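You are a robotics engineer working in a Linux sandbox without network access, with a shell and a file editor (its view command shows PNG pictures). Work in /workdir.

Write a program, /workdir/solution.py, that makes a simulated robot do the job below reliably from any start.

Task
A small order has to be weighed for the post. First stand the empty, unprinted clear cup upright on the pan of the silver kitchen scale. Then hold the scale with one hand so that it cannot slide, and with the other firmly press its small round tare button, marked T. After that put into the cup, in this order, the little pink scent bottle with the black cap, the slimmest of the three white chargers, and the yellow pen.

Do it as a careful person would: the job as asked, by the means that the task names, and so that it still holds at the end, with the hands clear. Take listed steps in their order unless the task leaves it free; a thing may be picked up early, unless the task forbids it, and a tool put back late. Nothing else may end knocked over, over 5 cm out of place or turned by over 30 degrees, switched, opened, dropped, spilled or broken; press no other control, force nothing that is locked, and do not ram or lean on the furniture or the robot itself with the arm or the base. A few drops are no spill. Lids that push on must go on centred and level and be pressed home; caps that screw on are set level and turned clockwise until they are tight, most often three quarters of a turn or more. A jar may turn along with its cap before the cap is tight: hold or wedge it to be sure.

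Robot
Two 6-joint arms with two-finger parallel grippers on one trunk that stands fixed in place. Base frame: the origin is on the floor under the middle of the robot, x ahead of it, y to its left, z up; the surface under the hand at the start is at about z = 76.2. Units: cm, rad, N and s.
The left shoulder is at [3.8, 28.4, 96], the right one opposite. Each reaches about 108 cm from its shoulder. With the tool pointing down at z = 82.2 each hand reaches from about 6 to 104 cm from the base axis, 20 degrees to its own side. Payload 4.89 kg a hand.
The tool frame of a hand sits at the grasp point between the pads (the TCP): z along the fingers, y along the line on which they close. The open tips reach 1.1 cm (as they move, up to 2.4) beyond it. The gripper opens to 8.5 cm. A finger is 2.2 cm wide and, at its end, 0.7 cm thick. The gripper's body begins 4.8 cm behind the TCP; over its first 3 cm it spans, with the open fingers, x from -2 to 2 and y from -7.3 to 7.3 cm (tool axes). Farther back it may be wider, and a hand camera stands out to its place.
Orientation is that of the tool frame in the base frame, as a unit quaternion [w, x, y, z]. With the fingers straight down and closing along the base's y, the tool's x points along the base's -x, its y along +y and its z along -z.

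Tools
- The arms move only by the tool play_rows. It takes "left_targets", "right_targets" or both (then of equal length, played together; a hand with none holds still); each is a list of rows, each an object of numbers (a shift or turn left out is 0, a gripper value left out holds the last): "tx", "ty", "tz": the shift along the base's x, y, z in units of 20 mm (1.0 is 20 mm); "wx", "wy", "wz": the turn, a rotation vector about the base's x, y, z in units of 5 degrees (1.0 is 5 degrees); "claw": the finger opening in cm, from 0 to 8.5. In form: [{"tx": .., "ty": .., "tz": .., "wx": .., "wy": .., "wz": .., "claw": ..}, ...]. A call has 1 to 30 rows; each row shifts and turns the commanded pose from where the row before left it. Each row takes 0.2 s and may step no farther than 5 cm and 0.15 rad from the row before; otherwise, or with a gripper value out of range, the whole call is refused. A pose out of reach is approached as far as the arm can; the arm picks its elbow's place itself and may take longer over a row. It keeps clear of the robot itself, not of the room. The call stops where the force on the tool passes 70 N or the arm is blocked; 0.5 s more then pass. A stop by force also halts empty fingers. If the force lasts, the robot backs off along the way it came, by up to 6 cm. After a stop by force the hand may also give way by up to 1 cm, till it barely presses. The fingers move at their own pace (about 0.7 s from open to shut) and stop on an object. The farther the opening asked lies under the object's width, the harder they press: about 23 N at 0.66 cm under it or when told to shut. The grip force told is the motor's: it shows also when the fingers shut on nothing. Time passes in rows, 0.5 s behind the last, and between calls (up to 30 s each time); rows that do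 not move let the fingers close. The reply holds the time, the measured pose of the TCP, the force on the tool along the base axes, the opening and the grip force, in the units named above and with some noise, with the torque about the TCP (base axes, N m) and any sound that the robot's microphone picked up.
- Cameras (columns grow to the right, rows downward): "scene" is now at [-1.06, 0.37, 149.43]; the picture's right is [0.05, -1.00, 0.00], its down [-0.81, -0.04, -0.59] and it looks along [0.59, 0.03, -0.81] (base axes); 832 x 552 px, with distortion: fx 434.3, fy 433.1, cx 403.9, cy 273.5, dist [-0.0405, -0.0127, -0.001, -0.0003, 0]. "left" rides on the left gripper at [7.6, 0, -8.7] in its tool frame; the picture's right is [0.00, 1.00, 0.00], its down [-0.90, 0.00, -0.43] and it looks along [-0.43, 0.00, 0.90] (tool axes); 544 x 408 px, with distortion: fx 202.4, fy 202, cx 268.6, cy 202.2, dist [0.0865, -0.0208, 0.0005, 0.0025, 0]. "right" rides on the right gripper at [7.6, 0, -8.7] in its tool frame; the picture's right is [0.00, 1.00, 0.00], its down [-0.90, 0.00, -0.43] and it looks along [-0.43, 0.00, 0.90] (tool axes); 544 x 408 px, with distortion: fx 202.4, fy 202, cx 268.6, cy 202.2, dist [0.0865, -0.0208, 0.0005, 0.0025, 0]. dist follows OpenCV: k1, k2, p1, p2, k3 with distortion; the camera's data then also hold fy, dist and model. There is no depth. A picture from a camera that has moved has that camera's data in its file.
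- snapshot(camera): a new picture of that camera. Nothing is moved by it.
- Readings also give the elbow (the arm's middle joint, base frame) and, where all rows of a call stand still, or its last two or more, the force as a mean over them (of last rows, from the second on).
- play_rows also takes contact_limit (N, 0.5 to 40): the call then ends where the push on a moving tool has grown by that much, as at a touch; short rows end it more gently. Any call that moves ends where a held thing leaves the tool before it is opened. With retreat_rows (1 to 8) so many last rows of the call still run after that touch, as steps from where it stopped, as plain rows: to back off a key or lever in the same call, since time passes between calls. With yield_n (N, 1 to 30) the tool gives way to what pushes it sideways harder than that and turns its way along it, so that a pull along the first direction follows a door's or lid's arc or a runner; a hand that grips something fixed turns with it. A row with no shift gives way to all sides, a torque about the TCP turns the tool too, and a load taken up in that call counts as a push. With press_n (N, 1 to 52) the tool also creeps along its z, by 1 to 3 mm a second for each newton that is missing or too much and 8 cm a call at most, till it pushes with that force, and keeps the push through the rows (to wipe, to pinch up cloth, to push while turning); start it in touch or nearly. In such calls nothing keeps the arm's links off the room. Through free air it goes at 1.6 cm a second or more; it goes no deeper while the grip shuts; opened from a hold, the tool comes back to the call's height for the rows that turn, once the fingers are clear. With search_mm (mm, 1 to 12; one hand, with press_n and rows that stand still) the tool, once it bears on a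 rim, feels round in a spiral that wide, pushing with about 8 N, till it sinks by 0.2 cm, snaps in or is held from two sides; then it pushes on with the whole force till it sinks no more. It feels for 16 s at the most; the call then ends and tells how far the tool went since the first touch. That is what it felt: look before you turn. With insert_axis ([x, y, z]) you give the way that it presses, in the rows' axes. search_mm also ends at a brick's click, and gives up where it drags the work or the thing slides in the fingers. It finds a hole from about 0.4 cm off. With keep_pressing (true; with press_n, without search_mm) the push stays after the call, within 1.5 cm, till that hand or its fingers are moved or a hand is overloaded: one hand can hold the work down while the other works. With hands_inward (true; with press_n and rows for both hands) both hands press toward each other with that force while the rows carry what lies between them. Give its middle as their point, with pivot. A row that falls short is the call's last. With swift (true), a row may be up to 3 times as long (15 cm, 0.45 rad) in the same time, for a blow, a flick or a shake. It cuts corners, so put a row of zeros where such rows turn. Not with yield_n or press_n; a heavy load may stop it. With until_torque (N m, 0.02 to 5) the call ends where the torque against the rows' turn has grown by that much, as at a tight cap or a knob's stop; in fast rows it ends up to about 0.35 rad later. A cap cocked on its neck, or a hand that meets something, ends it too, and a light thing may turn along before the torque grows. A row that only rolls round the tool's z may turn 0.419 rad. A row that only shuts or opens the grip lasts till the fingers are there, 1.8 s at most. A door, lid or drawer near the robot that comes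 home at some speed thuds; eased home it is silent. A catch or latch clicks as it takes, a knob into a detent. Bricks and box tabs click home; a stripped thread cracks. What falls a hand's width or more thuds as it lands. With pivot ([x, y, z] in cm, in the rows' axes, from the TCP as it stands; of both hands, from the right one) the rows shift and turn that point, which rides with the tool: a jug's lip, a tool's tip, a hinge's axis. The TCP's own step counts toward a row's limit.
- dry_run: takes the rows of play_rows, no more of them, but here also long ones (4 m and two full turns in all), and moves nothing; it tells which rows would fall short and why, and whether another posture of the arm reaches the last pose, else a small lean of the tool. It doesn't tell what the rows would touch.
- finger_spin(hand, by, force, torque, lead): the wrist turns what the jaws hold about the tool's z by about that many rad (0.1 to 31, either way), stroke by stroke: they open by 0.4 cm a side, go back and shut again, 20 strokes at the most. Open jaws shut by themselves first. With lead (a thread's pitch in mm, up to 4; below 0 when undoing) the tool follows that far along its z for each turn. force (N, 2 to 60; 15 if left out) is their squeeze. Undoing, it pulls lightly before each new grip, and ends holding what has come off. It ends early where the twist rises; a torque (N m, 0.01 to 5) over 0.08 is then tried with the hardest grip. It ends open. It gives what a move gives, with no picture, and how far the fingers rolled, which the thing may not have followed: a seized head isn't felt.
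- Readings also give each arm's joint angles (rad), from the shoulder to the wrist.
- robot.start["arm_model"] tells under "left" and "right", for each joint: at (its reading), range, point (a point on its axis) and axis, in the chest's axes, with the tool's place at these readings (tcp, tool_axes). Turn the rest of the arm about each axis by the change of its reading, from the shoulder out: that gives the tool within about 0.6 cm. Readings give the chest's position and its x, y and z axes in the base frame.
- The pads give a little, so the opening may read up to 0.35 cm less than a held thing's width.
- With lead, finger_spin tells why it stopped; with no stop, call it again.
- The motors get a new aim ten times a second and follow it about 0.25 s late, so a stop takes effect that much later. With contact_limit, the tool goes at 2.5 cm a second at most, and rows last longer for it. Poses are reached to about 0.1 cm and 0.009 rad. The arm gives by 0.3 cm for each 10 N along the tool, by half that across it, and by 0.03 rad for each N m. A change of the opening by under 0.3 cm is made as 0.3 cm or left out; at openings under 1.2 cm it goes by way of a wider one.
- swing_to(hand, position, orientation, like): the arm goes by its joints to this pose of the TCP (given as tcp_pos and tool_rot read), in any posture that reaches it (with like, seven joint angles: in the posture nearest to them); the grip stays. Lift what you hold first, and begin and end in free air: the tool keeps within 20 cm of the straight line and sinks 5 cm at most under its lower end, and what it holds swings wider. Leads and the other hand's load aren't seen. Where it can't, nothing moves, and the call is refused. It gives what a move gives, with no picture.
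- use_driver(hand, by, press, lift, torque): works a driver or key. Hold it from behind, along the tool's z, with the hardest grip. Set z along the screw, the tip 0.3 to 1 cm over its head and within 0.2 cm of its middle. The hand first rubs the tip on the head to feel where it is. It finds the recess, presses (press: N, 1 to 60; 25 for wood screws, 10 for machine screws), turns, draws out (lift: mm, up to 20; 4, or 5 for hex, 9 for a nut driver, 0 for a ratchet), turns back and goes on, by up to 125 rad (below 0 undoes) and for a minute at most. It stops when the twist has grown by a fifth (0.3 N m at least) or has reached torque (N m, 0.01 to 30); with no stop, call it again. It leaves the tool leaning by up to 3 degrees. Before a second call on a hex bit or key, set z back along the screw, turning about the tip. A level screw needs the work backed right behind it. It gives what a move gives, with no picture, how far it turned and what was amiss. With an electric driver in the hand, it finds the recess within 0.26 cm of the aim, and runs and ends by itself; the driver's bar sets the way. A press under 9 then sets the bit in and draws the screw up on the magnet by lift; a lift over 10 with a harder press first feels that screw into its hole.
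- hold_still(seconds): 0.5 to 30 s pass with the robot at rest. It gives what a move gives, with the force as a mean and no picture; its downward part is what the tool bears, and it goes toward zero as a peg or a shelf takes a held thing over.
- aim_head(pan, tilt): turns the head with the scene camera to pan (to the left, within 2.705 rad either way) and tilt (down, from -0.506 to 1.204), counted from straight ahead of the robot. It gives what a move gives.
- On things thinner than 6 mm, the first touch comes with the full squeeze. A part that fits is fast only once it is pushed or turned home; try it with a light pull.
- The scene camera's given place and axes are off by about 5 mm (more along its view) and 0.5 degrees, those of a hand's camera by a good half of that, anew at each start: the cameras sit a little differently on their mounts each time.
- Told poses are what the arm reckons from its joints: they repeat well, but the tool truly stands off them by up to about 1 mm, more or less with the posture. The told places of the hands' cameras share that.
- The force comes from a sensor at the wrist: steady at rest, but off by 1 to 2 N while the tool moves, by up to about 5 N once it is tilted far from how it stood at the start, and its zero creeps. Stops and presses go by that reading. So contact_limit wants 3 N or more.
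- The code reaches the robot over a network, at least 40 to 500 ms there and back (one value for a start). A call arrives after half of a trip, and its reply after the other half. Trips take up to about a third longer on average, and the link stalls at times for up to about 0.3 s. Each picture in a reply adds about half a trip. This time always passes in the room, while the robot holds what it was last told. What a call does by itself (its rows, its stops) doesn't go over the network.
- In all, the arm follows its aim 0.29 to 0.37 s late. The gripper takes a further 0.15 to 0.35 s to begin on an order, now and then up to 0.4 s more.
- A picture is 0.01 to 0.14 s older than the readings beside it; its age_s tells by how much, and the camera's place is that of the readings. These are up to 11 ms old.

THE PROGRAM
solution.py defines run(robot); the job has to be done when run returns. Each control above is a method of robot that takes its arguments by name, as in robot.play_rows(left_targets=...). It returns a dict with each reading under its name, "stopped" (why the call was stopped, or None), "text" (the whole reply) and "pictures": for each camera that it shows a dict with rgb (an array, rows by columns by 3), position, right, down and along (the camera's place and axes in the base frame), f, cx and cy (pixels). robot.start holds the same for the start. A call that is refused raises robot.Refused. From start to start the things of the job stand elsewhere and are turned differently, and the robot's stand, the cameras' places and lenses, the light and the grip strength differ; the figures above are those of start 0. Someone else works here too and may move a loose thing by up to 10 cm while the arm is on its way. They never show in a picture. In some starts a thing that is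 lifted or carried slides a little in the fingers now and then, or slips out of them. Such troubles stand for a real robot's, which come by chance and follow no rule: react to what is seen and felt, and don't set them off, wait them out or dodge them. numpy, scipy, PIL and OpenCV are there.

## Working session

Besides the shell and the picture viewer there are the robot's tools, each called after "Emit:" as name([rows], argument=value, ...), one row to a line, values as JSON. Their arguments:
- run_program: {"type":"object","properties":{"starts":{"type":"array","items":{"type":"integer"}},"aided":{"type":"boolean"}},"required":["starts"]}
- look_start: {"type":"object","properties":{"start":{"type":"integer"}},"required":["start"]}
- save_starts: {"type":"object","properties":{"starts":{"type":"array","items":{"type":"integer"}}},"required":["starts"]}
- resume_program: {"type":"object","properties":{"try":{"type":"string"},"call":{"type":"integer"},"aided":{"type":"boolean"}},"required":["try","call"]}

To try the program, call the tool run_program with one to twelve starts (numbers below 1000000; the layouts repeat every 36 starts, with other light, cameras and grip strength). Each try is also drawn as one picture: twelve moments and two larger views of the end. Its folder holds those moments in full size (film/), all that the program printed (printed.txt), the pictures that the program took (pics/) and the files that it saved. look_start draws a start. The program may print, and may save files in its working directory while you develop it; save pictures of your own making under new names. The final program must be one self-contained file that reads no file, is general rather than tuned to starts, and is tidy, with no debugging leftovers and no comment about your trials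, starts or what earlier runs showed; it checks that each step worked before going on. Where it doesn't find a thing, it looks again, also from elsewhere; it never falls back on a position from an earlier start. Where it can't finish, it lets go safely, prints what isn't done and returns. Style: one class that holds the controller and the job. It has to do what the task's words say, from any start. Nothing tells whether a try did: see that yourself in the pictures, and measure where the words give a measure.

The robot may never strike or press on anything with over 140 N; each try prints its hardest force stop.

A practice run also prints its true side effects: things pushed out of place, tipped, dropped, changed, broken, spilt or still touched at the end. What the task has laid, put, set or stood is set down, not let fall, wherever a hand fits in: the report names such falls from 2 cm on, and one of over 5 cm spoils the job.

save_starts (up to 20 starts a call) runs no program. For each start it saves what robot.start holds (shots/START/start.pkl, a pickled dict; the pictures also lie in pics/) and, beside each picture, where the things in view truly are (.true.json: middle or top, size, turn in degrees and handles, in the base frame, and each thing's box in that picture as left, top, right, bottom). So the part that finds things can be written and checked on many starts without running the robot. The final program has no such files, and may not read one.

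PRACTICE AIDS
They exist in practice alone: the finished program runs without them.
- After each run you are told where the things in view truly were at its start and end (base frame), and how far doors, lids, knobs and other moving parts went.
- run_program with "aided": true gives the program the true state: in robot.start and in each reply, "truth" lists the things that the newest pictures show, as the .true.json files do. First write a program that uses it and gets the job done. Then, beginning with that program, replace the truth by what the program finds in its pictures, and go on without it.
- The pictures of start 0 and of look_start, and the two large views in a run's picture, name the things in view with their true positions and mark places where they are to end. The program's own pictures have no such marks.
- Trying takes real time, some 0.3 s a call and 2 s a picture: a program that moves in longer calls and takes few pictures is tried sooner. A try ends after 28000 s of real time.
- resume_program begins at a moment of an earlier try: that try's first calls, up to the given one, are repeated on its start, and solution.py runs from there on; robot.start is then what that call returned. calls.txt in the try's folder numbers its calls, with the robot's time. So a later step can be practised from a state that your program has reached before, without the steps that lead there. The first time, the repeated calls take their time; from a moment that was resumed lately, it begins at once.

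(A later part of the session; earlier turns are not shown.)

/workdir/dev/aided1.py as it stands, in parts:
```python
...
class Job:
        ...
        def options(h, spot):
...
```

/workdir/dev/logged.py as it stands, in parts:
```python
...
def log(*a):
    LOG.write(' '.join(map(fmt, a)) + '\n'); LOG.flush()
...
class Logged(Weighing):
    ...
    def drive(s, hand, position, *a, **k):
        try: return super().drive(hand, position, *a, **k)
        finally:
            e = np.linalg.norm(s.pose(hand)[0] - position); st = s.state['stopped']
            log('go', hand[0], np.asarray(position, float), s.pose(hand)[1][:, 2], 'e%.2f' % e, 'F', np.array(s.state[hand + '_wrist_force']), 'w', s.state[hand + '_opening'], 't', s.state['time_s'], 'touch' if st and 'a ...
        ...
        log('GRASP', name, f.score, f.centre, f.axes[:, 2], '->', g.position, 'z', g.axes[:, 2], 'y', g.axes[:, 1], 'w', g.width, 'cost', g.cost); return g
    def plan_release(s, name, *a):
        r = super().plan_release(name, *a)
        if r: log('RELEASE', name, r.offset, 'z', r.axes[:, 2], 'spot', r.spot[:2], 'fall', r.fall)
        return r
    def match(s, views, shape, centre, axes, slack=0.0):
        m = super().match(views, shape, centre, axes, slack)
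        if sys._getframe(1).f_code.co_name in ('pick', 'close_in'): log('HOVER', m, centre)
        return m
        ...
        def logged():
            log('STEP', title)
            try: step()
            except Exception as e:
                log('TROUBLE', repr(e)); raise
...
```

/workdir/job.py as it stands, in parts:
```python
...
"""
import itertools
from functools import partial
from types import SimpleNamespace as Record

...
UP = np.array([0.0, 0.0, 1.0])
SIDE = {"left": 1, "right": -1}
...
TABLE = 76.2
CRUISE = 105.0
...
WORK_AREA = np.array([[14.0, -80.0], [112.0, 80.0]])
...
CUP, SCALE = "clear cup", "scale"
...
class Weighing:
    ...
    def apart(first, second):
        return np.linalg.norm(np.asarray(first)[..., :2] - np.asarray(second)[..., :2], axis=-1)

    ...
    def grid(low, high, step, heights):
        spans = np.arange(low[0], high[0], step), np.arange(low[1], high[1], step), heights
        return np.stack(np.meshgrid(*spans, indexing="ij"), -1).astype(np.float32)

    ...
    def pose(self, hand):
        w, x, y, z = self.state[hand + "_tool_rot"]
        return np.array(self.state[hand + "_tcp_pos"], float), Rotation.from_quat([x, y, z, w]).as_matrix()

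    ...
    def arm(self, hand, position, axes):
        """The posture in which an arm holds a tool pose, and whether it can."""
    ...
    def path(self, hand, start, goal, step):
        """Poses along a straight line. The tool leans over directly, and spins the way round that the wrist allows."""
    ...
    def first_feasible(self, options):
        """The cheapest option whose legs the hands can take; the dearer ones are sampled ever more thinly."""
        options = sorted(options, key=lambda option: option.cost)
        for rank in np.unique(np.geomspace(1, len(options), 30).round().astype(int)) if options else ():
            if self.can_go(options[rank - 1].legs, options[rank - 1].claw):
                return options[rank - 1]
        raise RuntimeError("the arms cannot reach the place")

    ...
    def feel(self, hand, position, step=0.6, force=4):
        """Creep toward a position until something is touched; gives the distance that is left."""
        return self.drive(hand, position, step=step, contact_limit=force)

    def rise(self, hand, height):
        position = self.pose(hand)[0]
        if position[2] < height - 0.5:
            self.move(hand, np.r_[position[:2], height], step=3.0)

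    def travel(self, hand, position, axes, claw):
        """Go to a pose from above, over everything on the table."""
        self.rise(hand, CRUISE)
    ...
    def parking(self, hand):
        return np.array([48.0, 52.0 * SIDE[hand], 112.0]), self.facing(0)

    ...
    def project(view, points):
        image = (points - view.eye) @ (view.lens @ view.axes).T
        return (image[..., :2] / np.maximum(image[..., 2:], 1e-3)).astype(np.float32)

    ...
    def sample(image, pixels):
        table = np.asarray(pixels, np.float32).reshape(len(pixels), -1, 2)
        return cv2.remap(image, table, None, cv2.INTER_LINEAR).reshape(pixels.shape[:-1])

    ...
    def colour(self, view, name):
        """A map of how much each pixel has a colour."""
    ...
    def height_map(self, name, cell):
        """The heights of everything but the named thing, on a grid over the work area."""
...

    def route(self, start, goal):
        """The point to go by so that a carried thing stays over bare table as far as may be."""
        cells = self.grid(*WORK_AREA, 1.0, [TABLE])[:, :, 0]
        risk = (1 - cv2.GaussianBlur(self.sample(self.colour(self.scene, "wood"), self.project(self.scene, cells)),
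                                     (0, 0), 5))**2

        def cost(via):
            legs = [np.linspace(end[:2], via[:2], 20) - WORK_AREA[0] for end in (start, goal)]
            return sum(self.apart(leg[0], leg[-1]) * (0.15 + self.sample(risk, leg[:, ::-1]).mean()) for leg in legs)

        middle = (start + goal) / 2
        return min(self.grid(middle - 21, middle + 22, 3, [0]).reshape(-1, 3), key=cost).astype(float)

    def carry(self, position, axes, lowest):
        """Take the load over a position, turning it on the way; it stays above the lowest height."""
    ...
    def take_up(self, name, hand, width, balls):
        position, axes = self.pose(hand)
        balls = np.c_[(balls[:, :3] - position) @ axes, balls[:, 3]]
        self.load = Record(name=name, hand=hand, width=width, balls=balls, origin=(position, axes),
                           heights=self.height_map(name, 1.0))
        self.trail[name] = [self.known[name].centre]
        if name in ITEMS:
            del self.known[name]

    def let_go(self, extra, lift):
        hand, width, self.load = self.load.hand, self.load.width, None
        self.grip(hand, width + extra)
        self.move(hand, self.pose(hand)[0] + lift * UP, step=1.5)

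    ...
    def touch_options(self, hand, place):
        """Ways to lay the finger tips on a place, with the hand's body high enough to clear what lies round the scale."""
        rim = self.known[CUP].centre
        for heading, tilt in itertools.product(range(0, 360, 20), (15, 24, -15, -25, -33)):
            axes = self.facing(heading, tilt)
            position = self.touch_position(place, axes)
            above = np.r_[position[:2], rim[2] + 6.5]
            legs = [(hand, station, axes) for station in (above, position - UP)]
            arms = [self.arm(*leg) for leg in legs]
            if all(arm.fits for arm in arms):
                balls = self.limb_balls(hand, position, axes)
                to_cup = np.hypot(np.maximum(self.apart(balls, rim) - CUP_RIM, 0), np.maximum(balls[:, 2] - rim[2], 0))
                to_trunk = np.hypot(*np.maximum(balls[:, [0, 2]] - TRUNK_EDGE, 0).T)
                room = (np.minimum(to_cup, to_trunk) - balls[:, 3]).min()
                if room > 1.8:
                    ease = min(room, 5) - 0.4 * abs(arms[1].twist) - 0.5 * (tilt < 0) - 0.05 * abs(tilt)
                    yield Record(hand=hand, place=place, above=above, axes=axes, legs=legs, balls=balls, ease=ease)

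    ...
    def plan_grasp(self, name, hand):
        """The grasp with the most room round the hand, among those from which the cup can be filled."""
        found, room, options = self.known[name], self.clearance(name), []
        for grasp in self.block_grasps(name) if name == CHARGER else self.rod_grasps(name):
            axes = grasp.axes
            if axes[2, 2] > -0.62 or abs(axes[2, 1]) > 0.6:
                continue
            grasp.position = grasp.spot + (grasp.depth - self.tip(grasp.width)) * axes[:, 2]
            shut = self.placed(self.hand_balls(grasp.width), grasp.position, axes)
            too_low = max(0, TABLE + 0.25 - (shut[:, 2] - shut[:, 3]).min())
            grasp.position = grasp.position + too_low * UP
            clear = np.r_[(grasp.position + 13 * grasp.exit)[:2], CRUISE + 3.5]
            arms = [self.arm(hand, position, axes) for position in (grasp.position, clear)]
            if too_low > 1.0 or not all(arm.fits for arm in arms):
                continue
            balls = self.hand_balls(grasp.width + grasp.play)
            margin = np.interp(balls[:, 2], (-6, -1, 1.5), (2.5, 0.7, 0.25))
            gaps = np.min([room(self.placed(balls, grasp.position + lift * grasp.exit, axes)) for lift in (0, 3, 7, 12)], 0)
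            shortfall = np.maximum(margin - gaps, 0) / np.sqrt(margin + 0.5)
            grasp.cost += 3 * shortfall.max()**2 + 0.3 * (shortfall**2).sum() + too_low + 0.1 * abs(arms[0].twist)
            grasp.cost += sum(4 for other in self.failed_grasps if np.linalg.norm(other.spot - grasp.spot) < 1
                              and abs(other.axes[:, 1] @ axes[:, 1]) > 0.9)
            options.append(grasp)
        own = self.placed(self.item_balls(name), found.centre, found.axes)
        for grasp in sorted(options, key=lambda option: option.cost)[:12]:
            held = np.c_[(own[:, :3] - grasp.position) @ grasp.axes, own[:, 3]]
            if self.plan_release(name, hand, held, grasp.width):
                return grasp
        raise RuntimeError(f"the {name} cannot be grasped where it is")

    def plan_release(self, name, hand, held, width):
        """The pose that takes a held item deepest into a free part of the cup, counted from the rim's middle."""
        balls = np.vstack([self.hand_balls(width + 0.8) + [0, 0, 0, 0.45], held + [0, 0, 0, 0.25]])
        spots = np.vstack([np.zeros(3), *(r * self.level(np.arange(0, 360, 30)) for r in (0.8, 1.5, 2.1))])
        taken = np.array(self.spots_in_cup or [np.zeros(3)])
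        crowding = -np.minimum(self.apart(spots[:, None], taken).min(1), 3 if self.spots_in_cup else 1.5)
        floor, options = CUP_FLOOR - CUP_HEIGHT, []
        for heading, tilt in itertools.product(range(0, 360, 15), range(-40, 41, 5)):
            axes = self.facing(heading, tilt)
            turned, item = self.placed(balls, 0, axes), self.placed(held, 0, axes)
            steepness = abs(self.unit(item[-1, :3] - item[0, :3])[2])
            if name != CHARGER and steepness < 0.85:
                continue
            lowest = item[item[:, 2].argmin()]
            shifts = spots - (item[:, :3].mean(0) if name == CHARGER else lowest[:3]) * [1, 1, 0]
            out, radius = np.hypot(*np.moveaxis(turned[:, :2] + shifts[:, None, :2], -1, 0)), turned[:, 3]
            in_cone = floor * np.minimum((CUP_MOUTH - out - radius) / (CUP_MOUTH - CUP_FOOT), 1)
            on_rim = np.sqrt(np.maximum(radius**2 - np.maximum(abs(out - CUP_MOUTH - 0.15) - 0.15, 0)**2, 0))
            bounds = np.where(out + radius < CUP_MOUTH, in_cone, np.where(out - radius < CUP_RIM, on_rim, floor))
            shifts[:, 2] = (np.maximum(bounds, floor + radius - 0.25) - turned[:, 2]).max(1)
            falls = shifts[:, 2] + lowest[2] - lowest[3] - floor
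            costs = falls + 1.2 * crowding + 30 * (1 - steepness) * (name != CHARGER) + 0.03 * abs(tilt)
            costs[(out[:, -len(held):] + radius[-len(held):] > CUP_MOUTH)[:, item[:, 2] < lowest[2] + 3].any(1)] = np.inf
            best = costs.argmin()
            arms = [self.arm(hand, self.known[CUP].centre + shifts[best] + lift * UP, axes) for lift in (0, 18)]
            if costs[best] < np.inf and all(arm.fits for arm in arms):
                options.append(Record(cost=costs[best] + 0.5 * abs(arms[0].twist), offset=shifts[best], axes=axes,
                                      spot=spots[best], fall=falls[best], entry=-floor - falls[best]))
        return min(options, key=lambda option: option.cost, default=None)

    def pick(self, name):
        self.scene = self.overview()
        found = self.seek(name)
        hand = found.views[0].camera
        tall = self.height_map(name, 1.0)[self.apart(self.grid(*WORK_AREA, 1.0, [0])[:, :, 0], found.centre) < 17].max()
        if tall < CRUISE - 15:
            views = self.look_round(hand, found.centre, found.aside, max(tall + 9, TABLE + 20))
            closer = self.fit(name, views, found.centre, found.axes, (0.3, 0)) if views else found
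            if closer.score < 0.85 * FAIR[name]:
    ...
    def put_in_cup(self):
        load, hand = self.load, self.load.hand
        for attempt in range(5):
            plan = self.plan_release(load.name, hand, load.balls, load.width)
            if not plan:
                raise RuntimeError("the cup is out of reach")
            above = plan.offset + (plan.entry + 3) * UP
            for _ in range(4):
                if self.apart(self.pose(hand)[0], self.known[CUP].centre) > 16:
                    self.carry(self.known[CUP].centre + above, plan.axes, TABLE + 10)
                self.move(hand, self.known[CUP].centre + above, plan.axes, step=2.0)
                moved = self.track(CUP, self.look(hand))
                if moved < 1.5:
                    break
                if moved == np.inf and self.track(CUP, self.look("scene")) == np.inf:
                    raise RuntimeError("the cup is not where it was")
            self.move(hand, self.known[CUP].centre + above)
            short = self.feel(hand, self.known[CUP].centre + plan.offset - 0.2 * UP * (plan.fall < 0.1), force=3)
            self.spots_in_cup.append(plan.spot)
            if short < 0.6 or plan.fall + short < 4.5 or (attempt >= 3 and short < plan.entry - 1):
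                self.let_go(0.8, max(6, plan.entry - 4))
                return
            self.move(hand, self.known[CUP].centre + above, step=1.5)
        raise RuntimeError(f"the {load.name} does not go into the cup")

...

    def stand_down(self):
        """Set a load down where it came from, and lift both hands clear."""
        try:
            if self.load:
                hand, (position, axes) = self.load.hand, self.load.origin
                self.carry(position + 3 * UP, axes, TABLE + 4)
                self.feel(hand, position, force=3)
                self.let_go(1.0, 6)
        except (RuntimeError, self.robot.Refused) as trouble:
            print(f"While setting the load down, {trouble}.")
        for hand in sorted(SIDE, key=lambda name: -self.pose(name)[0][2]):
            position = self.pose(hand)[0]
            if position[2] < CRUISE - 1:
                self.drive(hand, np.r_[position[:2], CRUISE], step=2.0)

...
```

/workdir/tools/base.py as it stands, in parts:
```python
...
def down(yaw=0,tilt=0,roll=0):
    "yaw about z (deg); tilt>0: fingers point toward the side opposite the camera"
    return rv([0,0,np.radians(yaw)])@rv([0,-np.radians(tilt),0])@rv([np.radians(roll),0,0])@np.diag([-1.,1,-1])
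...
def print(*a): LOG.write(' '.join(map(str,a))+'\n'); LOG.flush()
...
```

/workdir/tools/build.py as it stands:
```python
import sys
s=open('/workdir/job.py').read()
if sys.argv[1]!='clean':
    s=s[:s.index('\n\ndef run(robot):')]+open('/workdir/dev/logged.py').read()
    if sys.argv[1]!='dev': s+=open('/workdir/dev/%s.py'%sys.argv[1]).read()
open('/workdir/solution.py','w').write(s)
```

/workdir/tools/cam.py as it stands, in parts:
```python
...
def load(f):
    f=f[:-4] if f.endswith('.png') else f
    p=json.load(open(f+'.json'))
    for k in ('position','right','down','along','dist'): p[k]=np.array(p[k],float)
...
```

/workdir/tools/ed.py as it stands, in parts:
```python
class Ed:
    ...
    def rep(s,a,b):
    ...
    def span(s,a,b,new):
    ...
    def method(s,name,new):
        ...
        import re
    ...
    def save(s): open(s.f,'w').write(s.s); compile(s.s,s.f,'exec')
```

```bash
cd /workdir; python - <<'EOF'
import sys; sys.path.insert(0,'tools')
from ed import Ed
e=Ed()
e.rep("(15, 24, -15, -25, -33)","(5, 15, 24, -15, -25, -33)")
e.method('rise','''
    def rise(self, hand, height):
        """Go straight up to a height, or as near to it as the arm reaches."""
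        position = self.pose(hand)[0]
        if position[2] < height - 0.5 and self.drive(hand, np.r_[position[:2], height], step=3.0) > 5:
            raise RuntimeError(f"the {hand} hand cannot rise")
''')
e.span('''    def route(self, start, goal):''','''        def cost(via):''','''    def clutter(self):
        """For each square cm of the work area: 0 amid bare table, up to 1 among things or off the table."""
        cells = self.project(self.scene, self.grid(*WORK_AREA, 1.0, [TABLE])[:, :, 0])
        return (1 - cv2.GaussianBlur(self.sample(self.colour(self.scene, "wood"), cells), (0, 0), 5))**2

    def route(self, start, goal):
        """The point to go by so that a carried thing stays over bare table as far as may be."""
        risk = self.clutter()

''')
e.rep('''balls=balls, origin=(position, axes),
                           heights=self.height_map(name, 1.0))''','''balls=balls, heights=self.height_map(name, 1.0))''')
e.method('stand_down','''
    def set_down(self):
        """Put the load on a patch of bare table near by, or else straight down."""
        name, hand = self.load.name, self.load.hand
        position, axes = self.pose(hand)
        cells = self.grid(*WORK_AREA, 1.0, [TABLE])[:, :, 0]
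        spots = cells.reshape(-1, 3)[np.argsort(self.clutter() + 0.002 * self.apart(cells, position), axis=None)]
        spots = spots[::5] - (axes @ self.load.balls[:, :3].mean(0)) * [1, 1, 0]
        with suppress(StopIteration, RuntimeError):
            spot = next(spot for spot in spots if all(self.arm(hand, spot + z * UP, axes).fits for z in (5, 25)))
            self.carry(spot + 12 * UP, axes, TABLE + 4)
        if self.load:
            below = np.r_[self.pose(hand)[0][:2], TABLE]
            self.feel(hand, below, force=3)
            self.trail[name].insert(0, below + 2 * UP)
            self.let_go(2.0, 6)

    def stand_down(self):
        """Let go of a load safely, and take both hands out of the way."""
        with suppress(RuntimeError, self.robot.Refused):
            if self.load:
                self.set_down()
        for hand in sorted(SIDE, key=lambda name: -self.pose(name)[0][2]):
            with suppress(RuntimeError, self.robot.Refused):
                self.rise(hand, CRUISE)
                for _ in range(8):
                    if self.drive(hand, *self.parking(hand)) < 1.5:
                        break
''')
e.rep("import itertools\n","import itertools\nfrom contextlib import suppress\n")
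e.rep('''            if self.plan_release(name, hand, held, grasp.width):
                return grasp
''','''            legs = [(hand, grasp.position + lift * grasp.exit, grasp.axes) for lift in (12, 0)]
            if self.releases(name, hand, held, grasp.width) and self.can_go(legs, grasp.width + grasp.play):
                return grasp
''')
e.rep('''    def plan_release(self, name, hand, held, width):
        """The pose that takes a held item deepest into a free part of the cup, counted from the rim's middle."""''',
'''    def releases(self, name, hand, held, width):
        """Poses, counted from the rim's middle, that take a held item as deep as can be into a free part of the cup."""''')
e.span('''            arms = [self.arm(hand, self.known[CUP].centre + shifts[best] + lift * UP, axes) for lift in (0, 18)]''','''    def pick(self''','''            legs = [(hand, self.known[CUP].centre + shifts[best] + lift * UP, axes) for lift in (18, 0)]
            arms = [self.arm(*leg) for leg in legs]
            if costs[best] < np.inf and all(arm.fits for arm in arms):
                options.append(Record(cost=costs[best] + 0.5 * abs(arms[1].twist), legs=legs, claw=width, axes=axes,
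                                      offset=shifts[best], spot=spots[best], fall=falls[best],
                                      entry=-floor - falls[best]))
        return options

''')
e.rep('''            plan = self.plan_release(load.name, hand, load.balls, load.width)
            if not plan:
                raise RuntimeError("the cup is out of reach")
''','''            plan = self.first_feasible(self.releases(load.name, hand, load.balls, load.width))
''')
e.save()
e=Ed('/workdir/dev/logged.py')
e.span("    def plan_release(s","    def match(s",'''    def first_feasible(s, options):
        r = super().first_feasible(options)
        if hasattr(r, 'fall'): log('RELEASE', r.offset, 'z', r.axes[:, 2], 'spot', r.spot[:2], 'fall', r.fall)
        else: log('PLAN cost', r.cost)
        return r
    def can_go(s, legs, claw):
        ok = super().can_go(legs, claw)
        if not ok: log('NOGO', legs[-1][0], legs[-1][1], legs[-1][2][:, 2])
        return ok
    def play(s, hand, rows, **k):
        r = super().play(hand, rows, **k)
        if 'press_n' in k: log('PRESS', hand, k['press_n'], s.pose(hand)[0], np.array(s.state['left_wrist_force']), np.array(s.state['right_wrist_force']), s.state['stopped'])
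        return r
''')
e.save()
EOF
cat > tools/sum.py <<'EOF'
import sys,glob,re
for r in sorted(glob.glob('/workdir/runs/%s_*'%sys.argv[1])):
    L=open(r+'/log.txt').read().split('\n')
    print('==',r.split('_')[-1],L[-2][:60])
    for l in L:
        if re.match(r'TROUBLE|NOGO|Traceback|\w*Error',l) or (len(sys.argv)>2 and re.match(sys.argv[2],l)): print('   ',l[:190])
EOF
python tools/build.py dev
```

```text
(no output)
```

Emit:
run_program(starts=[1049,1056,1058,1059,1060,1062,1063,1064,1065,1066,1067,1068], aided=true)

```text
start 1049: the program ran to its end; ended at 411 s after 211 calls; force stops 0; side effects: none; picture: runs/019_start1049/film.png
truly, at the start (base frame, cm): plain clear cup middle [29.4, -29.8, 82.9], turned -171.0 degrees; kitchen scale pan top [32.0, 7.0, 78.0], turned -173.0 degrees; kitchen scale middle [31.8, 8.8, 77.1], turned -173.0 degrees; kitchen scale tare button middle [25.3, 16.6, 78.1], slid to -0.0 (shut 0.0, open 0.2); pink scent bottle middle [83.4, 37.2, 79.2], turned -90.0 degrees; slim white charger middle [59.7, 29.1, 79.6], turned 180.0 degrees; yellow pen middle [92.5, 29.9, 84.4], turned -91.0 degrees; spray button middle [80.7, 32.0, 98.0], slid to -0.0 (shut 0.0, open 0.6); big mostly teal gum bag middle [65.0, 44.2, 82.5], turned -90.0 degrees; gum packet middle [55.6, -12.0, 76.9], turned -83.0 degrees; gum packet middle [52.7, -12.0, 76.9], turned -81.0 degrees; white gum tray middle [57.0, -12.0, 77.7], turned -90.0 degrees; gum packet middle [58.5, -12.0, 76.9], turned -92.0 degrees; big white charger middle [66.5, 25.9, 81.2], turned -149.0 degrees; gum packet middle [55.6, -17.9, 76.9], turned -92.0 degrees; charger cable plug middle [70.1, 28.0, 81.2], turned -149.0 degrees
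truly, at the end (base frame, cm): plain clear cup middle [32.1, 6.8, 84.7], turned -171.0 degrees; kitchen scale pan top [32.0, 7.0, 78.0], turned -173.0 degrees; kitchen scale middle [31.8, 8.8, 77.1], turned -173.0 degrees; kitchen scale tare button middle [25.3, 16.6, 78.1], slid to -0.0 (shut 0.0, open 0.2); pink scent bottle middle [33.8, 5.6, 81.4], turned -41.0 degrees; slim white charger middle [31.8, 7.3, 79.4], turned 41.0 degrees; yellow pen middle [34.8, 7.0, 85.7], turned -145.0 degrees; big mostly teal gum bag middle [65.0, 44.2, 82.5], turned -90.0 degrees; gum packet middle [66.1, 62.5, 82.3], turned -62.0 degrees; calculator middle [57.0, -58.0, 77.2], turned -98.0 degrees; flat empty bag middle [56.1, -44.0, 76.4]; gum packet middle [69.2, 61.0, 82.5], turned -72.0 degrees; gum packet middle [63.3, 59.0, 78.3], turned 150.0 degrees; gum packet middle [62.8, 64.2, 79.5], turned -74.0 degrees; gum packet middle [68.0, 61.9, 81.2], turned 140.0 degrees; gum packet middle [65.7, 64.2, 80.3], turned 118.0 degrees
truly, parts that move: kitchen scale tare button slides from 0 (shut) to 2 (open) mm: -0 at the start, -0 to -0 on the way, -0 at the end; spray button slides from 0 (shut) to 6 (open) mm: -0 at the start, -0 to -0 on the way, -0 at the end
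The order is weighed.

start 1056: the program ran to its end; ended at 695 s after 377 calls; force stops 0; side effects: none; picture: runs/019_start1056/film.png
truly, at the start (base frame, cm): plain clear cup middle [38.3, -45.3, 82.9], turned -174.0 degrees; kitchen scale pan top [32.2, -5.0, 78.0], turned -104.0 degrees; kitchen scale middle [30.5, -4.6, 77.1], turned -104.0 degrees; kitchen scale tare button middle [20.8, -7.9, 78.1], slid to -0.0 (shut 0.0, open 0.2); pink scent bottle middle [83.4, 37.2, 79.2], turned -90.0 degrees; slim white charger middle [59.7, 29.1, 79.6], turned 180.0 degrees; yellow pen middle [92.5, 29.9, 84.4], turned -91.0 degrees; small white charger middle [59.3, 20.4, 80.5], turned 80.0 degrees; long coiled cable middle [58.5, 20.0, 80.0], turned -90.0 degrees; spray button middle [80.7, 32.0, 98.0], slid to -0.0 (shut 0.0, open 0.6); narrow coiled cable middle [53.7, 22.5, 78.4], turned 90.0 degrees; gum packet middle [52.6, -17.9, 76.9], turned -93.0 degrees; gum packet middle [55.5, -17.9, 76.9], turned -92.0 degrees; vitamin box middle [70.0, 17.2, 81.4], turned -93.0 degrees; big white charger middle [66.5, 25.8, 81.2], turned -149.0 degrees; silver tin middle [60.4, 17.8, 77.9], turned -90.0 degrees
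truly, at the end (base frame, cm): plain clear cup middle [32.1, -4.5, 84.7], turned -176.0 degrees; kitchen scale middle [30.5, -4.6, 77.1], turned -104.0 degrees; kitchen scale tare button middle [20.8, -7.9, 78.1], slid to -0.0 (shut 0.0, open 0.2); pink scent bottle middle [33.3, -6.3, 81.4], turned -75.0 degrees; slim white charger middle [32.0, -4.0, 79.4], turned 30.0 degrees; yellow pen middle [92.5, 29.9, 84.4], turned -91.0 degrees; big mostly teal gum bag middle [65.1, 44.1, 82.5], turned -90.0 degrees; gum packet middle [66.2, 62.5, 82.3], turned -62.0 degrees; calculator middle [57.0, -58.0, 77.2], turned -98.0 degrees; flat empty bag middle [56.1, -44.0, 76.4]; gum packet middle [69.2, 61.0, 82.5], turned -72.0 degrees; gum packet middle [63.3, 59.0, 78.3], turned 150.0 degrees; gum packet middle [68.3, 62.6, 82.0], turned 170.0 degrees; gum packet middle [62.9, 64.2, 79.5], turned -74.0 degrees; gum packet middle [68.1, 61.9, 81.2], turned 140.0 degrees; gum packet middle [65.7, 64.2, 80.3], turned 118.0 degrees
truly, parts that move: kitchen scale tare button slides from 0 (shut) to 2 (open) mm: -0 at the start, -0 to -0 on the way, -0 at the end; spray button slides from 0 (shut) to 6 (open) mm: -0 at the start, -0 to -0 on the way, -0 at the end
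Could not yet put the slim white charger into the cup: the slim white charger is not in the cup.
Could not yet put the slim white charger into the cup: the slim white charger is nowhere to be seen.
Not done: put the slim white charger into the cup; put the yellow pen into the cup.

start 1058: the program ran to its end; ended at 510 s after 234 calls; force stops 0; side effects: none; picture: runs/019_start1058/film.png
truly, at the start (base frame, cm): plain clear cup middle [42.9, -37.0, 82.9], turned -59.0 degrees; kitchen scale pan top [37.5, 7.2, 78.0], turned 26.0 degrees; kitchen scale middle [38.3, 5.6, 77.1], turned 26.0 degrees; kitchen scale tare button middle [47.0, 0.3, 78.1], slid to -0.0 (shut 0.0, open 0.2); pink scent bottle middle [88.4, 37.2, 79.2], turned -90.0 degrees; slim white charger middle [64.7, 29.1, 79.6], turned 180.0 degrees; yellow pen middle [97.5, 29.9, 84.4], turned -91.0 degrees; spray button middle [85.7, 32.0, 98.0], slid to -0.0 (shut 0.0, open 0.6); gum packet middle [57.6, -17.9, 76.9], turned -93.0 degrees; gum packet middle [60.5, -17.9, 76.9], turned -92.0 degrees; small white charger middle [64.3, 20.4, 80.5], turned 80.0 degrees; gum packet middle [63.4, -17.9, 76.9], turned -97.0 degrees; gum packet middle [57.6, -12.0, 76.9], turned -81.0 degrees; long coiled cable middle [63.5, 20.0, 80.0], turned -90.0 degrees; gum packet middle [60.5, -12.0, 76.9], turned -83.0 degrees; big white charger middle [71.5, 25.8, 81.2], turned -149.0 degrees
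truly, at the end (base frame, cm): plain clear cup middle [37.7, 7.7, 84.7], turned -59.0 degrees; kitchen scale middle [38.3, 5.6, 77.1], turned 26.0 degrees; kitchen scale tare button middle [47.0, 0.3, 78.1], slid to -0.0 (shut 0.0, open 0.2); pink scent bottle middle [37.2, 5.7, 81.4], turned -59.0 degrees; slim white charger middle [38.4, 8.3, 79.7], turned 115.0 degrees; yellow pen middle [36.1, 10.4, 88.3], turned 77.0 degrees; big mostly teal gum bag middle [70.1, 44.1, 82.5], turned -90.0 degrees; calculator middle [62.0, -58.0, 77.2], turned -98.0 degrees; flat empty bag middle [61.1, -44.0, 76.4]; gum packet middle [71.2, 62.5, 82.3], turned -62.0 degrees; gum packet middle [68.3, 59.0, 78.3], turned 150.0 degrees; gum packet middle [67.9, 64.2, 79.5], turned -74.0 degrees; gum packet middle [74.2, 61.0, 82.5], turned -72.0 degrees; gum packet middle [66.1, 65.5, 78.3], turned -159.0 degrees; black mouse middle [62.2, 35.1, 78.0], turned -87.0 degrees; gum packet middle [70.7, 64.2, 80.3], turned 118.0 degrees
truly, parts that move: kitchen scale tare button slides from 0 (shut) to 2 (open) mm: -0 at the start, -0 to -0 on the way, -0 at the end; spray button slides from 0 (shut) to 6 (open) mm: -0 at the start, -0 to -0 on the way, -0 at the end
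Could not yet stand the cup on the scale: the cup has moved.
The order is weighed.

start 1059: the program ran to its end; ended at 663 s after 286 calls; force stops 0; side effects: none; picture: runs/019_start1059/film.png
truly, at the start (base frame, cm): 
truly, at the end (base frame, cm): plain clear cup middle [37.9, -2.0, 84.7], turned 97.0 degrees; kitchen scale middle [38.3, -0.1, 77.1], turned 173.0 degrees; kitchen scale tare button middle [34.0, 9.1, 78.1], slid to -0.0 (shut 0.0, open 0.2); pink scent bottle middle [39.9, -2.8, 81.4], turned -30.0 degrees; slim white charger middle [37.3, -1.9, 79.4], turned -116.0 degrees; yellow pen middle [40.4, -1.2, 87.0], turned -133.0 degrees; gum packet middle [66.1, 57.5, 82.3], turned -62.0 degrees; gum packet middle [62.8, 59.2, 79.5], turned -74.0 degrees; flat empty bag middle [56.1, -49.0, 76.4]; gum packet middle [69.2, 56.0, 82.5], turned -72.0 degrees; gum packet middle [65.7, 59.2, 80.3], turned 118.0 degrees; gum packet middle [63.3, 54.0, 78.3], turned 150.0 degrees; gum packet middle [68.0, 56.9, 81.2], turned 140.0 degrees; gum packet middle [61.1, 60.5, 78.3], turned -159.0 degrees; big mostly teal gum bag middle [65.0, 39.2, 82.5], turned -90.0 degrees; gum packet middle [58.8, 64.1, 78.3], turned 177.0 degrees
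truly, parts that move: kitchen scale tare button slides from 0 (shut) to 2 (open) mm: -0 at the start, -0 to -0 on the way, -0 at the end; spray button slides from 0 (shut) to 6 (open) mm: -0 at the start, -0 to -0 on the way, -0 at the end
Could not yet tare the scale: the scale has moved.
Could not yet tare the scale: the scale has moved.
Could not yet tare the scale: the scale has moved.
The order is weighed.

start 1060: the program ran to its end; ended at 420 s after 233 calls; force stops 0; side effects: none; picture: runs/019_start1060/film.png
truly, at the start (base frame, cm): plain clear cup middle [47.1, -27.0, 82.9], turned 104.0 degrees; kitchen scale pan top [38.8, 11.7, 78.0], turned 7.0 degrees; kitchen scale middle [39.0, 9.9, 77.1], turned 7.0 degrees; kitchen scale tare button middle [45.5, 2.0, 78.1], slid to -0.0 (shut 0.0, open 0.2); pink scent bottle middle [88.4, 37.2, 79.2], turned -90.0 degrees; slim white charger middle [64.7, 29.1, 79.6], turned 180.0 degrees; yellow pen middle [97.5, 29.9, 84.4], turned -91.0 degrees; spray button middle [85.7, 32.0, 98.0], slid to -0.0 (shut 0.0, open 0.6); small white charger middle [64.3, 20.4, 80.5], turned 80.0 degrees; long coiled cable middle [63.5, 20.0, 80.0], turned -90.0 degrees; narrow coiled cable middle [58.7, 22.5, 78.4], turned 90.0 degrees; big white charger middle [71.5, 25.9, 81.2], turned -149.0 degrees; gum packet middle [57.7, -12.0, 76.9], turned -81.0 degrees; gum packet middle [57.7, -17.9, 76.9], turned -93.0 degrees; gum packet middle [60.6, -12.0, 76.9], turned -83.0 degrees; gum packet middle [60.6, -17.9, 76.9], turned -92.0 degrees
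truly, at the end (base frame, cm): plain clear cup middle [38.2, 12.0, 84.7], turned 100.0 degrees; kitchen scale pan top [38.8, 11.7, 78.0], turned 7.0 degrees; kitchen scale middle [39.0, 9.9, 77.1], turned 7.0 degrees; kitchen scale tare button middle [45.5, 2.0, 78.1], slid to -0.0 (shut 0.0, open 0.2); pink scent bottle middle [39.9, 10.8, 81.4], turned -28.0 degrees; slim white charger middle [38.0, 12.5, 79.4], turned 52.0 degrees; yellow pen middle [38.9, 9.3, 86.5], turned -121.0 degrees; calculator middle [62.0, -58.0, 77.2], turned -98.0 degrees; big mostly teal gum bag middle [70.0, 44.2, 82.5], turned -90.0 degrees; flat empty bag middle [61.1, -44.0, 76.4]; gum packet middle [71.1, 62.5, 82.3], turned -62.0 degrees; gum packet middle [68.3, 59.0, 78.3], turned 150.0 degrees; gum packet middle [67.8, 64.2, 79.5], turned -74.0 degrees; gum packet middle [74.2, 61.0, 82.5], turned -72.0 degrees; gum packet middle [66.1, 65.5, 78.3], turned -159.0 degrees; gum packet middle [70.7, 64.2, 80.3], turned 118.0 degrees
truly, parts that move: kitchen scale tare button slides from 0 (shut) to 2 (open) mm: -0 at the start, -0 to -0 on the way, -0 at the end; spray button slides from 0 (shut) to 6 (open) mm: -0 at the start, -0 to -0 on the way, -0 at the end
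Could not yet stand the cup on the scale: the cup has moved.
The order is weighed.

start 1062: the program ran to its end; ended at 519 s after 260 calls; force stops 0; side effects: none; picture: runs/019_start1062/film.png
truly, at the start (base frame, cm): plain clear cup middle [47.6, -30.5, 82.9], turned 170.0 degrees; kitchen scale pan top [37.8, 9.7, 78.0], turned -19.0 degrees; kitchen scale middle [37.2, 8.0, 77.1], turned -19.0 degrees; kitchen scale tare button middle [39.5, -1.9, 78.1], slid to -0.0 (shut 0.0, open 0.2); pink scent bottle middle [88.4, 37.2, 79.2], turned -90.0 degrees; slim white charger middle [64.7, 29.1, 79.6], turned 180.0 degrees; yellow pen middle [97.5, 29.9, 84.4], turned -91.0 degrees; spray button middle [85.7, 32.0, 98.0], slid to -0.0 (shut 0.0, open 0.6); small white charger middle [64.3, 20.4, 80.5], turned 80.0 degrees; long coiled cable middle [63.5, 20.0, 80.0], turned -90.0 degrees; narrow coiled cable middle [58.7, 22.5, 78.4], turned 90.0 degrees; big white charger middle [71.5, 25.8, 81.2], turned -149.0 degrees; black mouse middle [62.2, 35.1, 78.0], turned -87.0 degrees; flat white case middle [59.4, 22.8, 77.3], turned -90.0 degrees; gum packet middle [57.6, -17.9, 76.9], turned -93.0 degrees; charger cable plug middle [75.1, 28.0, 81.2], turned -149.0 degrees
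truly, at the end (base frame, cm): plain clear cup middle [37.5, 9.8, 84.7], turned 173.0 degrees; kitchen scale middle [37.2, 8.0, 77.1], turned -19.0 degrees; kitchen scale tare button middle [39.5, -1.9, 78.1], slid to -0.0 (shut 0.0, open 0.2); pink scent bottle middle [38.4, 9.5, 81.4], turned 21.0 degrees; slim white charger middle [36.6, 11.8, 81.4], turned -51.0 degrees; yellow pen middle [39.5, 9.7, 85.4], turned -126.0 degrees; big mostly teal gum bag middle [70.1, 44.1, 82.5], turned -90.0 degrees; calculator middle [62.0, -58.0, 77.2], turned -98.0 degrees; flat empty bag middle [61.1, -44.0, 76.4]; gum packet middle [71.2, 62.5, 82.3], turned -62.0 degrees; gum packet middle [68.3, 59.0, 78.3], turned 150.0 degrees; gum packet middle [67.9, 64.2, 79.5], turned -74.0 degrees; gum packet middle [74.2, 61.0, 82.5], turned -72.0 degrees; gum packet middle [66.1, 65.5, 78.3], turned -159.0 degrees; black mouse middle [62.2, 35.1, 78.0], turned -87.0 degrees; gum packet middle [70.7, 64.2, 80.3], turned 118.0 degrees
truly, parts that move: kitchen scale tare button slides from 0 (shut) to 2 (open) mm: -0 at the start, -0 to -0 on the way, -0 at the end; spray button slides from 0 (shut) to 6 (open) mm: -0 at the start, -0 to -0 on the way, -0 at the end
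Could not yet put the slim white charger into the cup: the slim white charger slipped out of the fingers.
The order is weighed.

start 1063: the program ran to its end; ended at 521 s after 234 calls; force stops 0; side effects: none; picture: runs/019_start1063/film.png
truly, at the start (base frame, cm): 
truly, at the end (base frame, cm): plain clear cup middle [36.2, 14.9, 84.7], turned -157.0 degrees; kitchen scale pan top [36.3, 14.8, 78.0], turned -134.0 degrees; kitchen scale middle [35.0, 16.0, 77.1], turned -134.0 degrees; kitchen scale tare button middle [25.0, 17.9, 78.1], slid to -0.0 (shut 0.0, open 0.2); pink scent bottle middle [37.9, 13.8, 81.4], turned -40.0 degrees; slim white charger middle [35.9, 15.3, 79.4], turned 51.0 degrees; yellow pen middle [38.7, 15.4, 85.7], turned -118.0 degrees; big mostly teal gum bag middle [70.1, 49.1, 82.5], turned -90.0 degrees; calculator middle [62.0, -53.0, 77.2], turned -98.0 degrees; black mouse middle [62.2, 40.1, 78.0], turned -87.0 degrees; flat empty bag middle [61.1, -39.0, 76.4]; gum packet middle [71.2, 67.5, 82.3], turned -62.0 degrees; gum packet middle [68.3, 64.0, 78.3], turned 150.0 degrees; gum packet middle [67.9, 69.2, 79.5], turned -74.0 degrees; gum packet middle [74.2, 66.0, 82.5], turned -72.0 degrees; gum packet middle [72.4, 59.9, 78.3], turned -130.0 degrees
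truly, parts that move: kitchen scale tare button slides from 0 (shut) to 2 (open) mm: -0 at the start, -0 to -0 on the way, -0 at the end; spray button slides from 0 (shut) to 6 (open) mm: -0 at the start, -0 to -0 on the way, -0 at the end
Could not yet stand the cup on the scale: the cup has moved.
The order is weighed.

start 1064: the program ran to its end; ended at 468 s after 236 calls; force stops 0; side effects: none; picture: runs/019_start1064/film.png
truly, at the start (base frame, cm): plain clear cup middle [42.3, -30.4, 82.9], turned 27.0 degrees; kitchen scale pan top [29.9, -2.1, 78.0], turned -4.0 degrees; kitchen scale middle [29.8, -3.9, 77.1], turned -4.0 degrees; kitchen scale tare button middle [34.7, -12.8, 78.1], slid to -0.0 (shut 0.0, open 0.2); pink scent bottle middle [83.4, 37.2, 79.2], turned -90.0 degrees; slim white charger middle [59.7, 29.1, 79.6], turned 180.0 degrees; yellow pen middle [92.5, 29.9, 84.4], turned -91.0 degrees; spray button middle [80.7, 32.0, 98.0], slid to -0.0 (shut 0.0, open 0.6); small white charger middle [59.3, 20.4, 80.5], turned 80.0 degrees; long coiled cable middle [58.5, 20.0, 80.0], turned -90.0 degrees; narrow coiled cable middle [53.7, 22.5, 78.4], turned 90.0 degrees; big white charger middle [66.5, 25.8, 81.2], turned -149.0 degrees; flat white case middle [54.4, 22.8, 77.3], turned -90.0 degrees; black mouse middle [57.2, 35.1, 78.0], turned -87.0 degrees; lime plastic token middle [48.2, 22.4, 76.4], turned -90.0 degrees; magenta basket middle [62.7, 21.4, 79.9], turned -90.0 degrees
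truly, at the end (base frame, cm): plain clear cup middle [29.9, -2.2, 84.7], turned 28.0 degrees; kitchen scale pan top [29.9, -2.1, 78.0], turned -4.0 degrees; kitchen scale middle [29.8, -3.9, 77.1], turned -4.0 degrees; kitchen scale tare button middle [34.7, -12.8, 78.1], slid to -0.0 (shut 0.0, open 0.2); pink scent bottle middle [30.9, -4.1, 81.4], turned -56.0 degrees; slim white charger middle [29.8, -1.7, 79.4], turned 31.0 degrees; yellow pen middle [32.5, -3.9, 85.7], turned -80.0 degrees; big mostly teal gum bag middle [65.1, 44.1, 82.5], turned -90.0 degrees; gum packet middle [66.2, 62.5, 82.3], turned -62.0 degrees; calculator middle [57.0, -58.0, 77.2], turned -98.0 degrees; flat empty bag middle [56.1, -44.0, 76.4]; gum packet middle [69.2, 61.0, 82.5], turned -72.0 degrees; gum packet middle [63.3, 59.0, 78.3], turned 150.0 degrees; gum packet middle [62.9, 64.2, 79.5], turned -74.0 degrees; gum packet middle [68.1, 61.9, 81.2], turned 140.0 degrees; gum packet middle [65.7, 64.2, 80.3], turned 118.0 degrees
truly, parts that move: kitchen scale tare button slides from 0 (shut) to 2 (open) mm: -0 at the start, -0 to -0 on the way, -0 at the end; spray button slides from 0 (shut) to 6 (open) mm: -0 at the start, -0 to -0 on the way, -0 at the end
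Could not yet put the yellow pen into the cup: the yellow pen is not in the cup.
The order is weighed.

start 1065: the program ran to its end; ended at 858 s after 524 calls; force stops 0; side effects: cup high tipped; picture: runs/019_start1065/film.png
truly, at the start (base frame, cm): plain clear cup middle [27.8, -25.6, 82.9], turned 92.0 degrees; kitchen scale pan top [30.3, 0.3, 78.0], turned 107.0 degrees; kitchen scale middle [32.0, 0.8, 77.1], turned 107.0 degrees; kitchen scale tare button middle [38.7, 8.5, 78.1], slid to -0.0 (shut 0.0, open 0.2); pink scent bottle middle [83.4, 37.2, 79.2], turned -90.0 degrees; slim white charger middle [59.7, 29.1, 79.6], turned 180.0 degrees; yellow pen middle [92.5, 29.9, 84.4], turned -91.0 degrees; small white charger middle [59.3, 20.4, 80.5], turned 80.0 degrees; long coiled cable middle [58.5, 20.0, 80.0], turned -90.0 degrees; narrow coiled cable middle [53.7, 22.5, 78.4], turned 90.0 degrees; spray button middle [80.7, 32.0, 98.0], slid to -0.0 (shut 0.0, open 0.6); gum packet middle [55.6, -12.0, 76.9], turned -83.0 degrees; white gum tray middle [57.0, -12.0, 77.7], turned -90.0 degrees; gum packet middle [52.7, -12.0, 76.9], turned -81.0 degrees; gum packet middle [58.5, -12.0, 76.9], turned -92.0 degrees; gum packet middle [55.6, -6.1, 76.9], turned -85.0 degrees
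truly, at the end (base frame, cm): plain clear cup middle [37.9, -8.9, 81.9], turned 39.0 degrees; kitchen scale pan top [30.3, 0.3, 78.0], turned 107.0 degrees; kitchen scale middle [32.0, 0.8, 77.1], turned 107.0 degrees; kitchen scale tare button middle [38.7, 8.5, 78.1], slid to -0.0 (shut 0.0, open 0.2); pink scent bottle middle [41.4, -12.5, 78.2], turned -145.0 degrees; slim white charger middle [34.0, -16.2, 77.5], turned 153.0 degrees; yellow pen middle [92.5, 29.9, 84.4], turned -91.0 degrees; big mostly teal gum bag middle [65.0, 44.2, 82.5], turned -90.0 degrees; gum packet middle [66.1, 62.5, 82.3], turned -62.0 degrees; calculator middle [57.0, -58.0, 77.2], turned -98.0 degrees; flat empty bag middle [56.1, -44.0, 76.4]; gum packet middle [69.2, 61.0, 82.5], turned -72.0 degrees; gum packet middle [63.3, 59.0, 78.3], turned 150.0 degrees; gum packet middle [68.3, 62.6, 82.0], turned 170.0 degrees; gum packet middle [62.8, 64.2, 79.5], turned -74.0 degrees; gum packet middle [68.0, 61.9, 81.2], turned 140.0 degrees
truly, parts that move: kitchen scale tare button slides from 0 (shut) to 2 (open) mm: -0 at the start, -0 to -0 on the way, -0 at the end; spray button slides from 0 (shut) to 6 (open) mm: -0 at the start, -0 to -0 on the way, -0 at the end
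Could not yet put the slim white charger into the cup: the slim white charger slipped out of the fingers.
Could not yet put the slim white charger into the cup: the cup is not where it was.
Could not yet put the slim white charger into the cup: the clear cup is nowhere to be seen.
Not done: put the slim white charger into the cup; put the yellow pen into the cup.

start 1066: the program ran to its end; ended at 490 s after 250 calls; force stops 0; side effects: none; picture: runs/019_start1066/film.png
truly, at the start (base frame, cm): plain clear cup middle [30.8, -34.9, 82.9], turned -125.0 degrees; kitchen scale pan top [30.9, -2.2, 78.0], turned 23.0 degrees; kitchen scale middle [31.6, -3.8, 77.1], turned 23.0 degrees; kitchen scale tare button middle [40.0, -9.5, 78.1], slid to -0.0 (shut 0.0, open 0.2); pink scent bottle middle [83.4, 32.2, 79.2], turned -90.0 degrees; slim white charger middle [59.7, 24.1, 79.6], turned 180.0 degrees; yellow pen middle [92.5, 24.9, 84.4], turned -91.0 degrees; spray button middle [80.7, 27.0, 98.0], slid to -0.0 (shut 0.0, open 0.6); small white charger middle [59.3, 15.4, 80.5], turned 80.0 degrees; long coiled cable middle [58.5, 15.0, 80.0], turned -90.0 degrees; big white charger middle [66.5, 20.8, 81.2], turned -149.0 degrees; narrow coiled cable middle [53.7, 17.5, 78.4], turned 90.0 degrees; flat white case middle [54.4, 17.8, 77.3], turned -90.0 degrees; charger cable plug middle [70.1, 23.0, 81.2], turned -149.0 degrees; magenta basket middle [62.7, 16.4, 79.9], turned -90.0 degrees; black mouse middle [57.2, 30.1, 78.0], turned -87.0 degrees
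truly, at the end (base frame, cm): plain clear cup middle [30.6, -1.7, 84.7], turned -129.0 degrees; kitchen scale pan top [30.9, -2.1, 78.0], turned 23.0 degrees; kitchen scale middle [31.6, -3.8, 77.1], turned 23.0 degrees; kitchen scale tare button middle [40.0, -9.5, 78.1], slid to -0.0 (shut 0.0, open 0.2); pink scent bottle middle [31.8, -3.4, 81.4], turned -63.0 degrees; slim white charger middle [30.2, -1.4, 79.4], turned -144.0 degrees; yellow pen middle [33.2, -2.4, 86.5], turned -153.0 degrees; gum packet middle [66.2, 57.5, 82.3], turned -62.0 degrees; gum packet middle [62.9, 59.2, 79.5], turned -74.0 degrees; gum packet middle [69.2, 56.0, 82.5], turned -72.0 degrees; flat empty bag middle [56.1, -49.0, 76.4]; gum packet middle [65.7, 59.2, 80.3], turned 118.0 degrees; gum packet middle [63.3, 54.0, 78.3], turned 150.0 degrees; gum packet middle [68.1, 56.9, 81.2], turned 140.0 degrees; gum packet middle [61.1, 60.5, 78.3], turned -159.0 degrees; big mostly teal gum bag middle [65.0, 39.1, 82.5], turned -90.0 degrees
truly, parts that move: kitchen scale tare button slides from 0 (shut) to 2 (open) mm: -0 at the start, -0 to -0 on the way, -0 at the end; spray button slides from 0 (shut) to 6 (open) mm: -0 at the start, -0 to -0 on the way, -0 at the end
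Could not yet put the slim white charger into the cup: the fingers did not shut on the slim white charger.
The order is weighed.

start 1067: the program ran to its end; ended at 460 s after 211 calls; force stops 0; side effects: none; picture: runs/019_start1067/film.png
truly, at the start (base frame, cm): plain clear cup middle [31.2, -42.9, 82.9], turned 178.0 degrees; kitchen scale pan top [32.2, 10.1, 78.0], turned -33.0 degrees; kitchen scale middle [31.2, 8.6, 77.1], turned -33.0 degrees; kitchen scale tare button middle [31.2, -1.6, 78.1], slid to -0.0 (shut 0.0, open 0.2); pink scent bottle middle [83.4, 32.2, 79.2], turned -90.0 degrees; slim white charger middle [59.7, 24.1, 79.6], turned 180.0 degrees; yellow pen middle [92.5, 24.9, 84.4], turned -91.0 degrees; spray button middle [80.7, 27.0, 98.0], slid to -0.0 (shut 0.0, open 0.6); gum packet middle [58.4, -17.0, 76.9], turned -92.0 degrees; gum packet middle [61.3, -17.0, 76.9], turned -95.0 degrees; white gum tray middle [57.0, -17.0, 77.7], turned -90.0 degrees; gum packet middle [55.5, -17.0, 76.9], turned -83.0 degrees; gum packet middle [58.4, -22.9, 76.9], turned -97.0 degrees; gum packet middle [61.3, -22.9, 76.9], turned -94.0 degrees; gum packet middle [55.5, -22.9, 76.9], turned -92.0 degrees; gum packet middle [52.6, -17.0, 76.9], turned -81.0 degrees
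truly, at the end (base frame, cm): plain clear cup middle [32.0, 10.4, 84.7], turned -180.0 degrees; kitchen scale pan top [32.2, 10.1, 78.0], turned -33.0 degrees; kitchen scale middle [31.2, 8.6, 77.1], turned -33.0 degrees; kitchen scale tare button middle [31.2, -1.6, 78.1], slid to -0.0 (shut 0.0, open 0.2); pink scent bottle middle [33.9, 9.4, 81.4], turned -31.0 degrees; slim white charger middle [31.5, 10.5, 79.4], turned -125.0 degrees; yellow pen middle [33.2, 11.8, 85.4], turned -105.0 degrees; gum packet middle [66.2, 57.5, 82.3], turned -62.0 degrees; gum packet middle [62.9, 59.2, 79.5], turned -74.0 degrees; gum packet middle [69.2, 56.0, 82.5], turned -72.0 degrees; flat empty bag middle [56.1, -49.0, 76.4]; gum packet middle [65.7, 59.2, 80.3], turned 118.0 degrees; gum packet middle [63.3, 54.0, 78.3], turned 150.0 degrees; gum packet middle [68.1, 56.9, 81.2], turned 140.0 degrees; gum packet middle [61.1, 60.5, 78.3], turned -159.0 degrees; big mostly teal gum bag middle [65.0, 39.1, 82.5], turned -90.0 degrees
truly, parts that move: kitchen scale tare button slides from 0 (shut) to 2 (open) mm: -0 at the start, -0 to -0 on the way, -0 at the end; spray button slides from 0 (shut) to 6 (open) mm: -0 at the start, -0 to -0 on the way, -0 at the end
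The order is weighed.

start 1068: the program ran to its end; ended at 429 s after 211 calls; force stops 0; side effects: none; picture: runs/019_start1068/film.png
truly, at the start (base frame, cm): 
truly, at the end (base frame, cm): plain clear cup middle [33.4, 2.5, 84.7], turned 44.0 degrees; kitchen scale pan top [33.9, 2.1, 78.0], turned 84.0 degrees; kitchen scale middle [35.7, 1.9, 77.1], turned 84.0 degrees; kitchen scale tare button middle [44.8, 6.5, 78.1], slid to -0.0 (shut 0.0, open 0.2); pink scent bottle middle [35.1, 1.4, 81.4], turned -28.0 degrees; slim white charger middle [33.1, 3.1, 79.4], turned 50.0 degrees; yellow pen middle [36.0, 3.0, 85.6], turned -141.0 degrees; big mostly teal gum bag middle [70.0, 49.2, 82.5], turned -90.0 degrees; calculator middle [62.0, -53.0, 77.2], turned -98.0 degrees; black mouse middle [62.2, 40.1, 78.0], turned -87.0 degrees; flat empty bag middle [61.1, -39.0, 76.4]; gum packet middle [71.1, 67.5, 82.3], turned -62.0 degrees; gum packet middle [68.3, 64.0, 78.3], turned 150.0 degrees; gum packet middle [67.8, 69.2, 79.5], turned -74.0 degrees; gum packet middle [74.2, 66.0, 82.5], turned -72.0 degrees; gum packet middle [72.4, 60.0, 78.3], turned -130.0 degrees
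truly, parts that move: kitchen scale tare button slides from 0 (shut) to 2 (open) mm: -0 at the start, -0 to -0 on the way, -0 at the end; spray button slides from 0 (shut) to 6 (open) mm: -0 at the start, -0 to -0 on the way, -0 at the end
The order is weighed.
```

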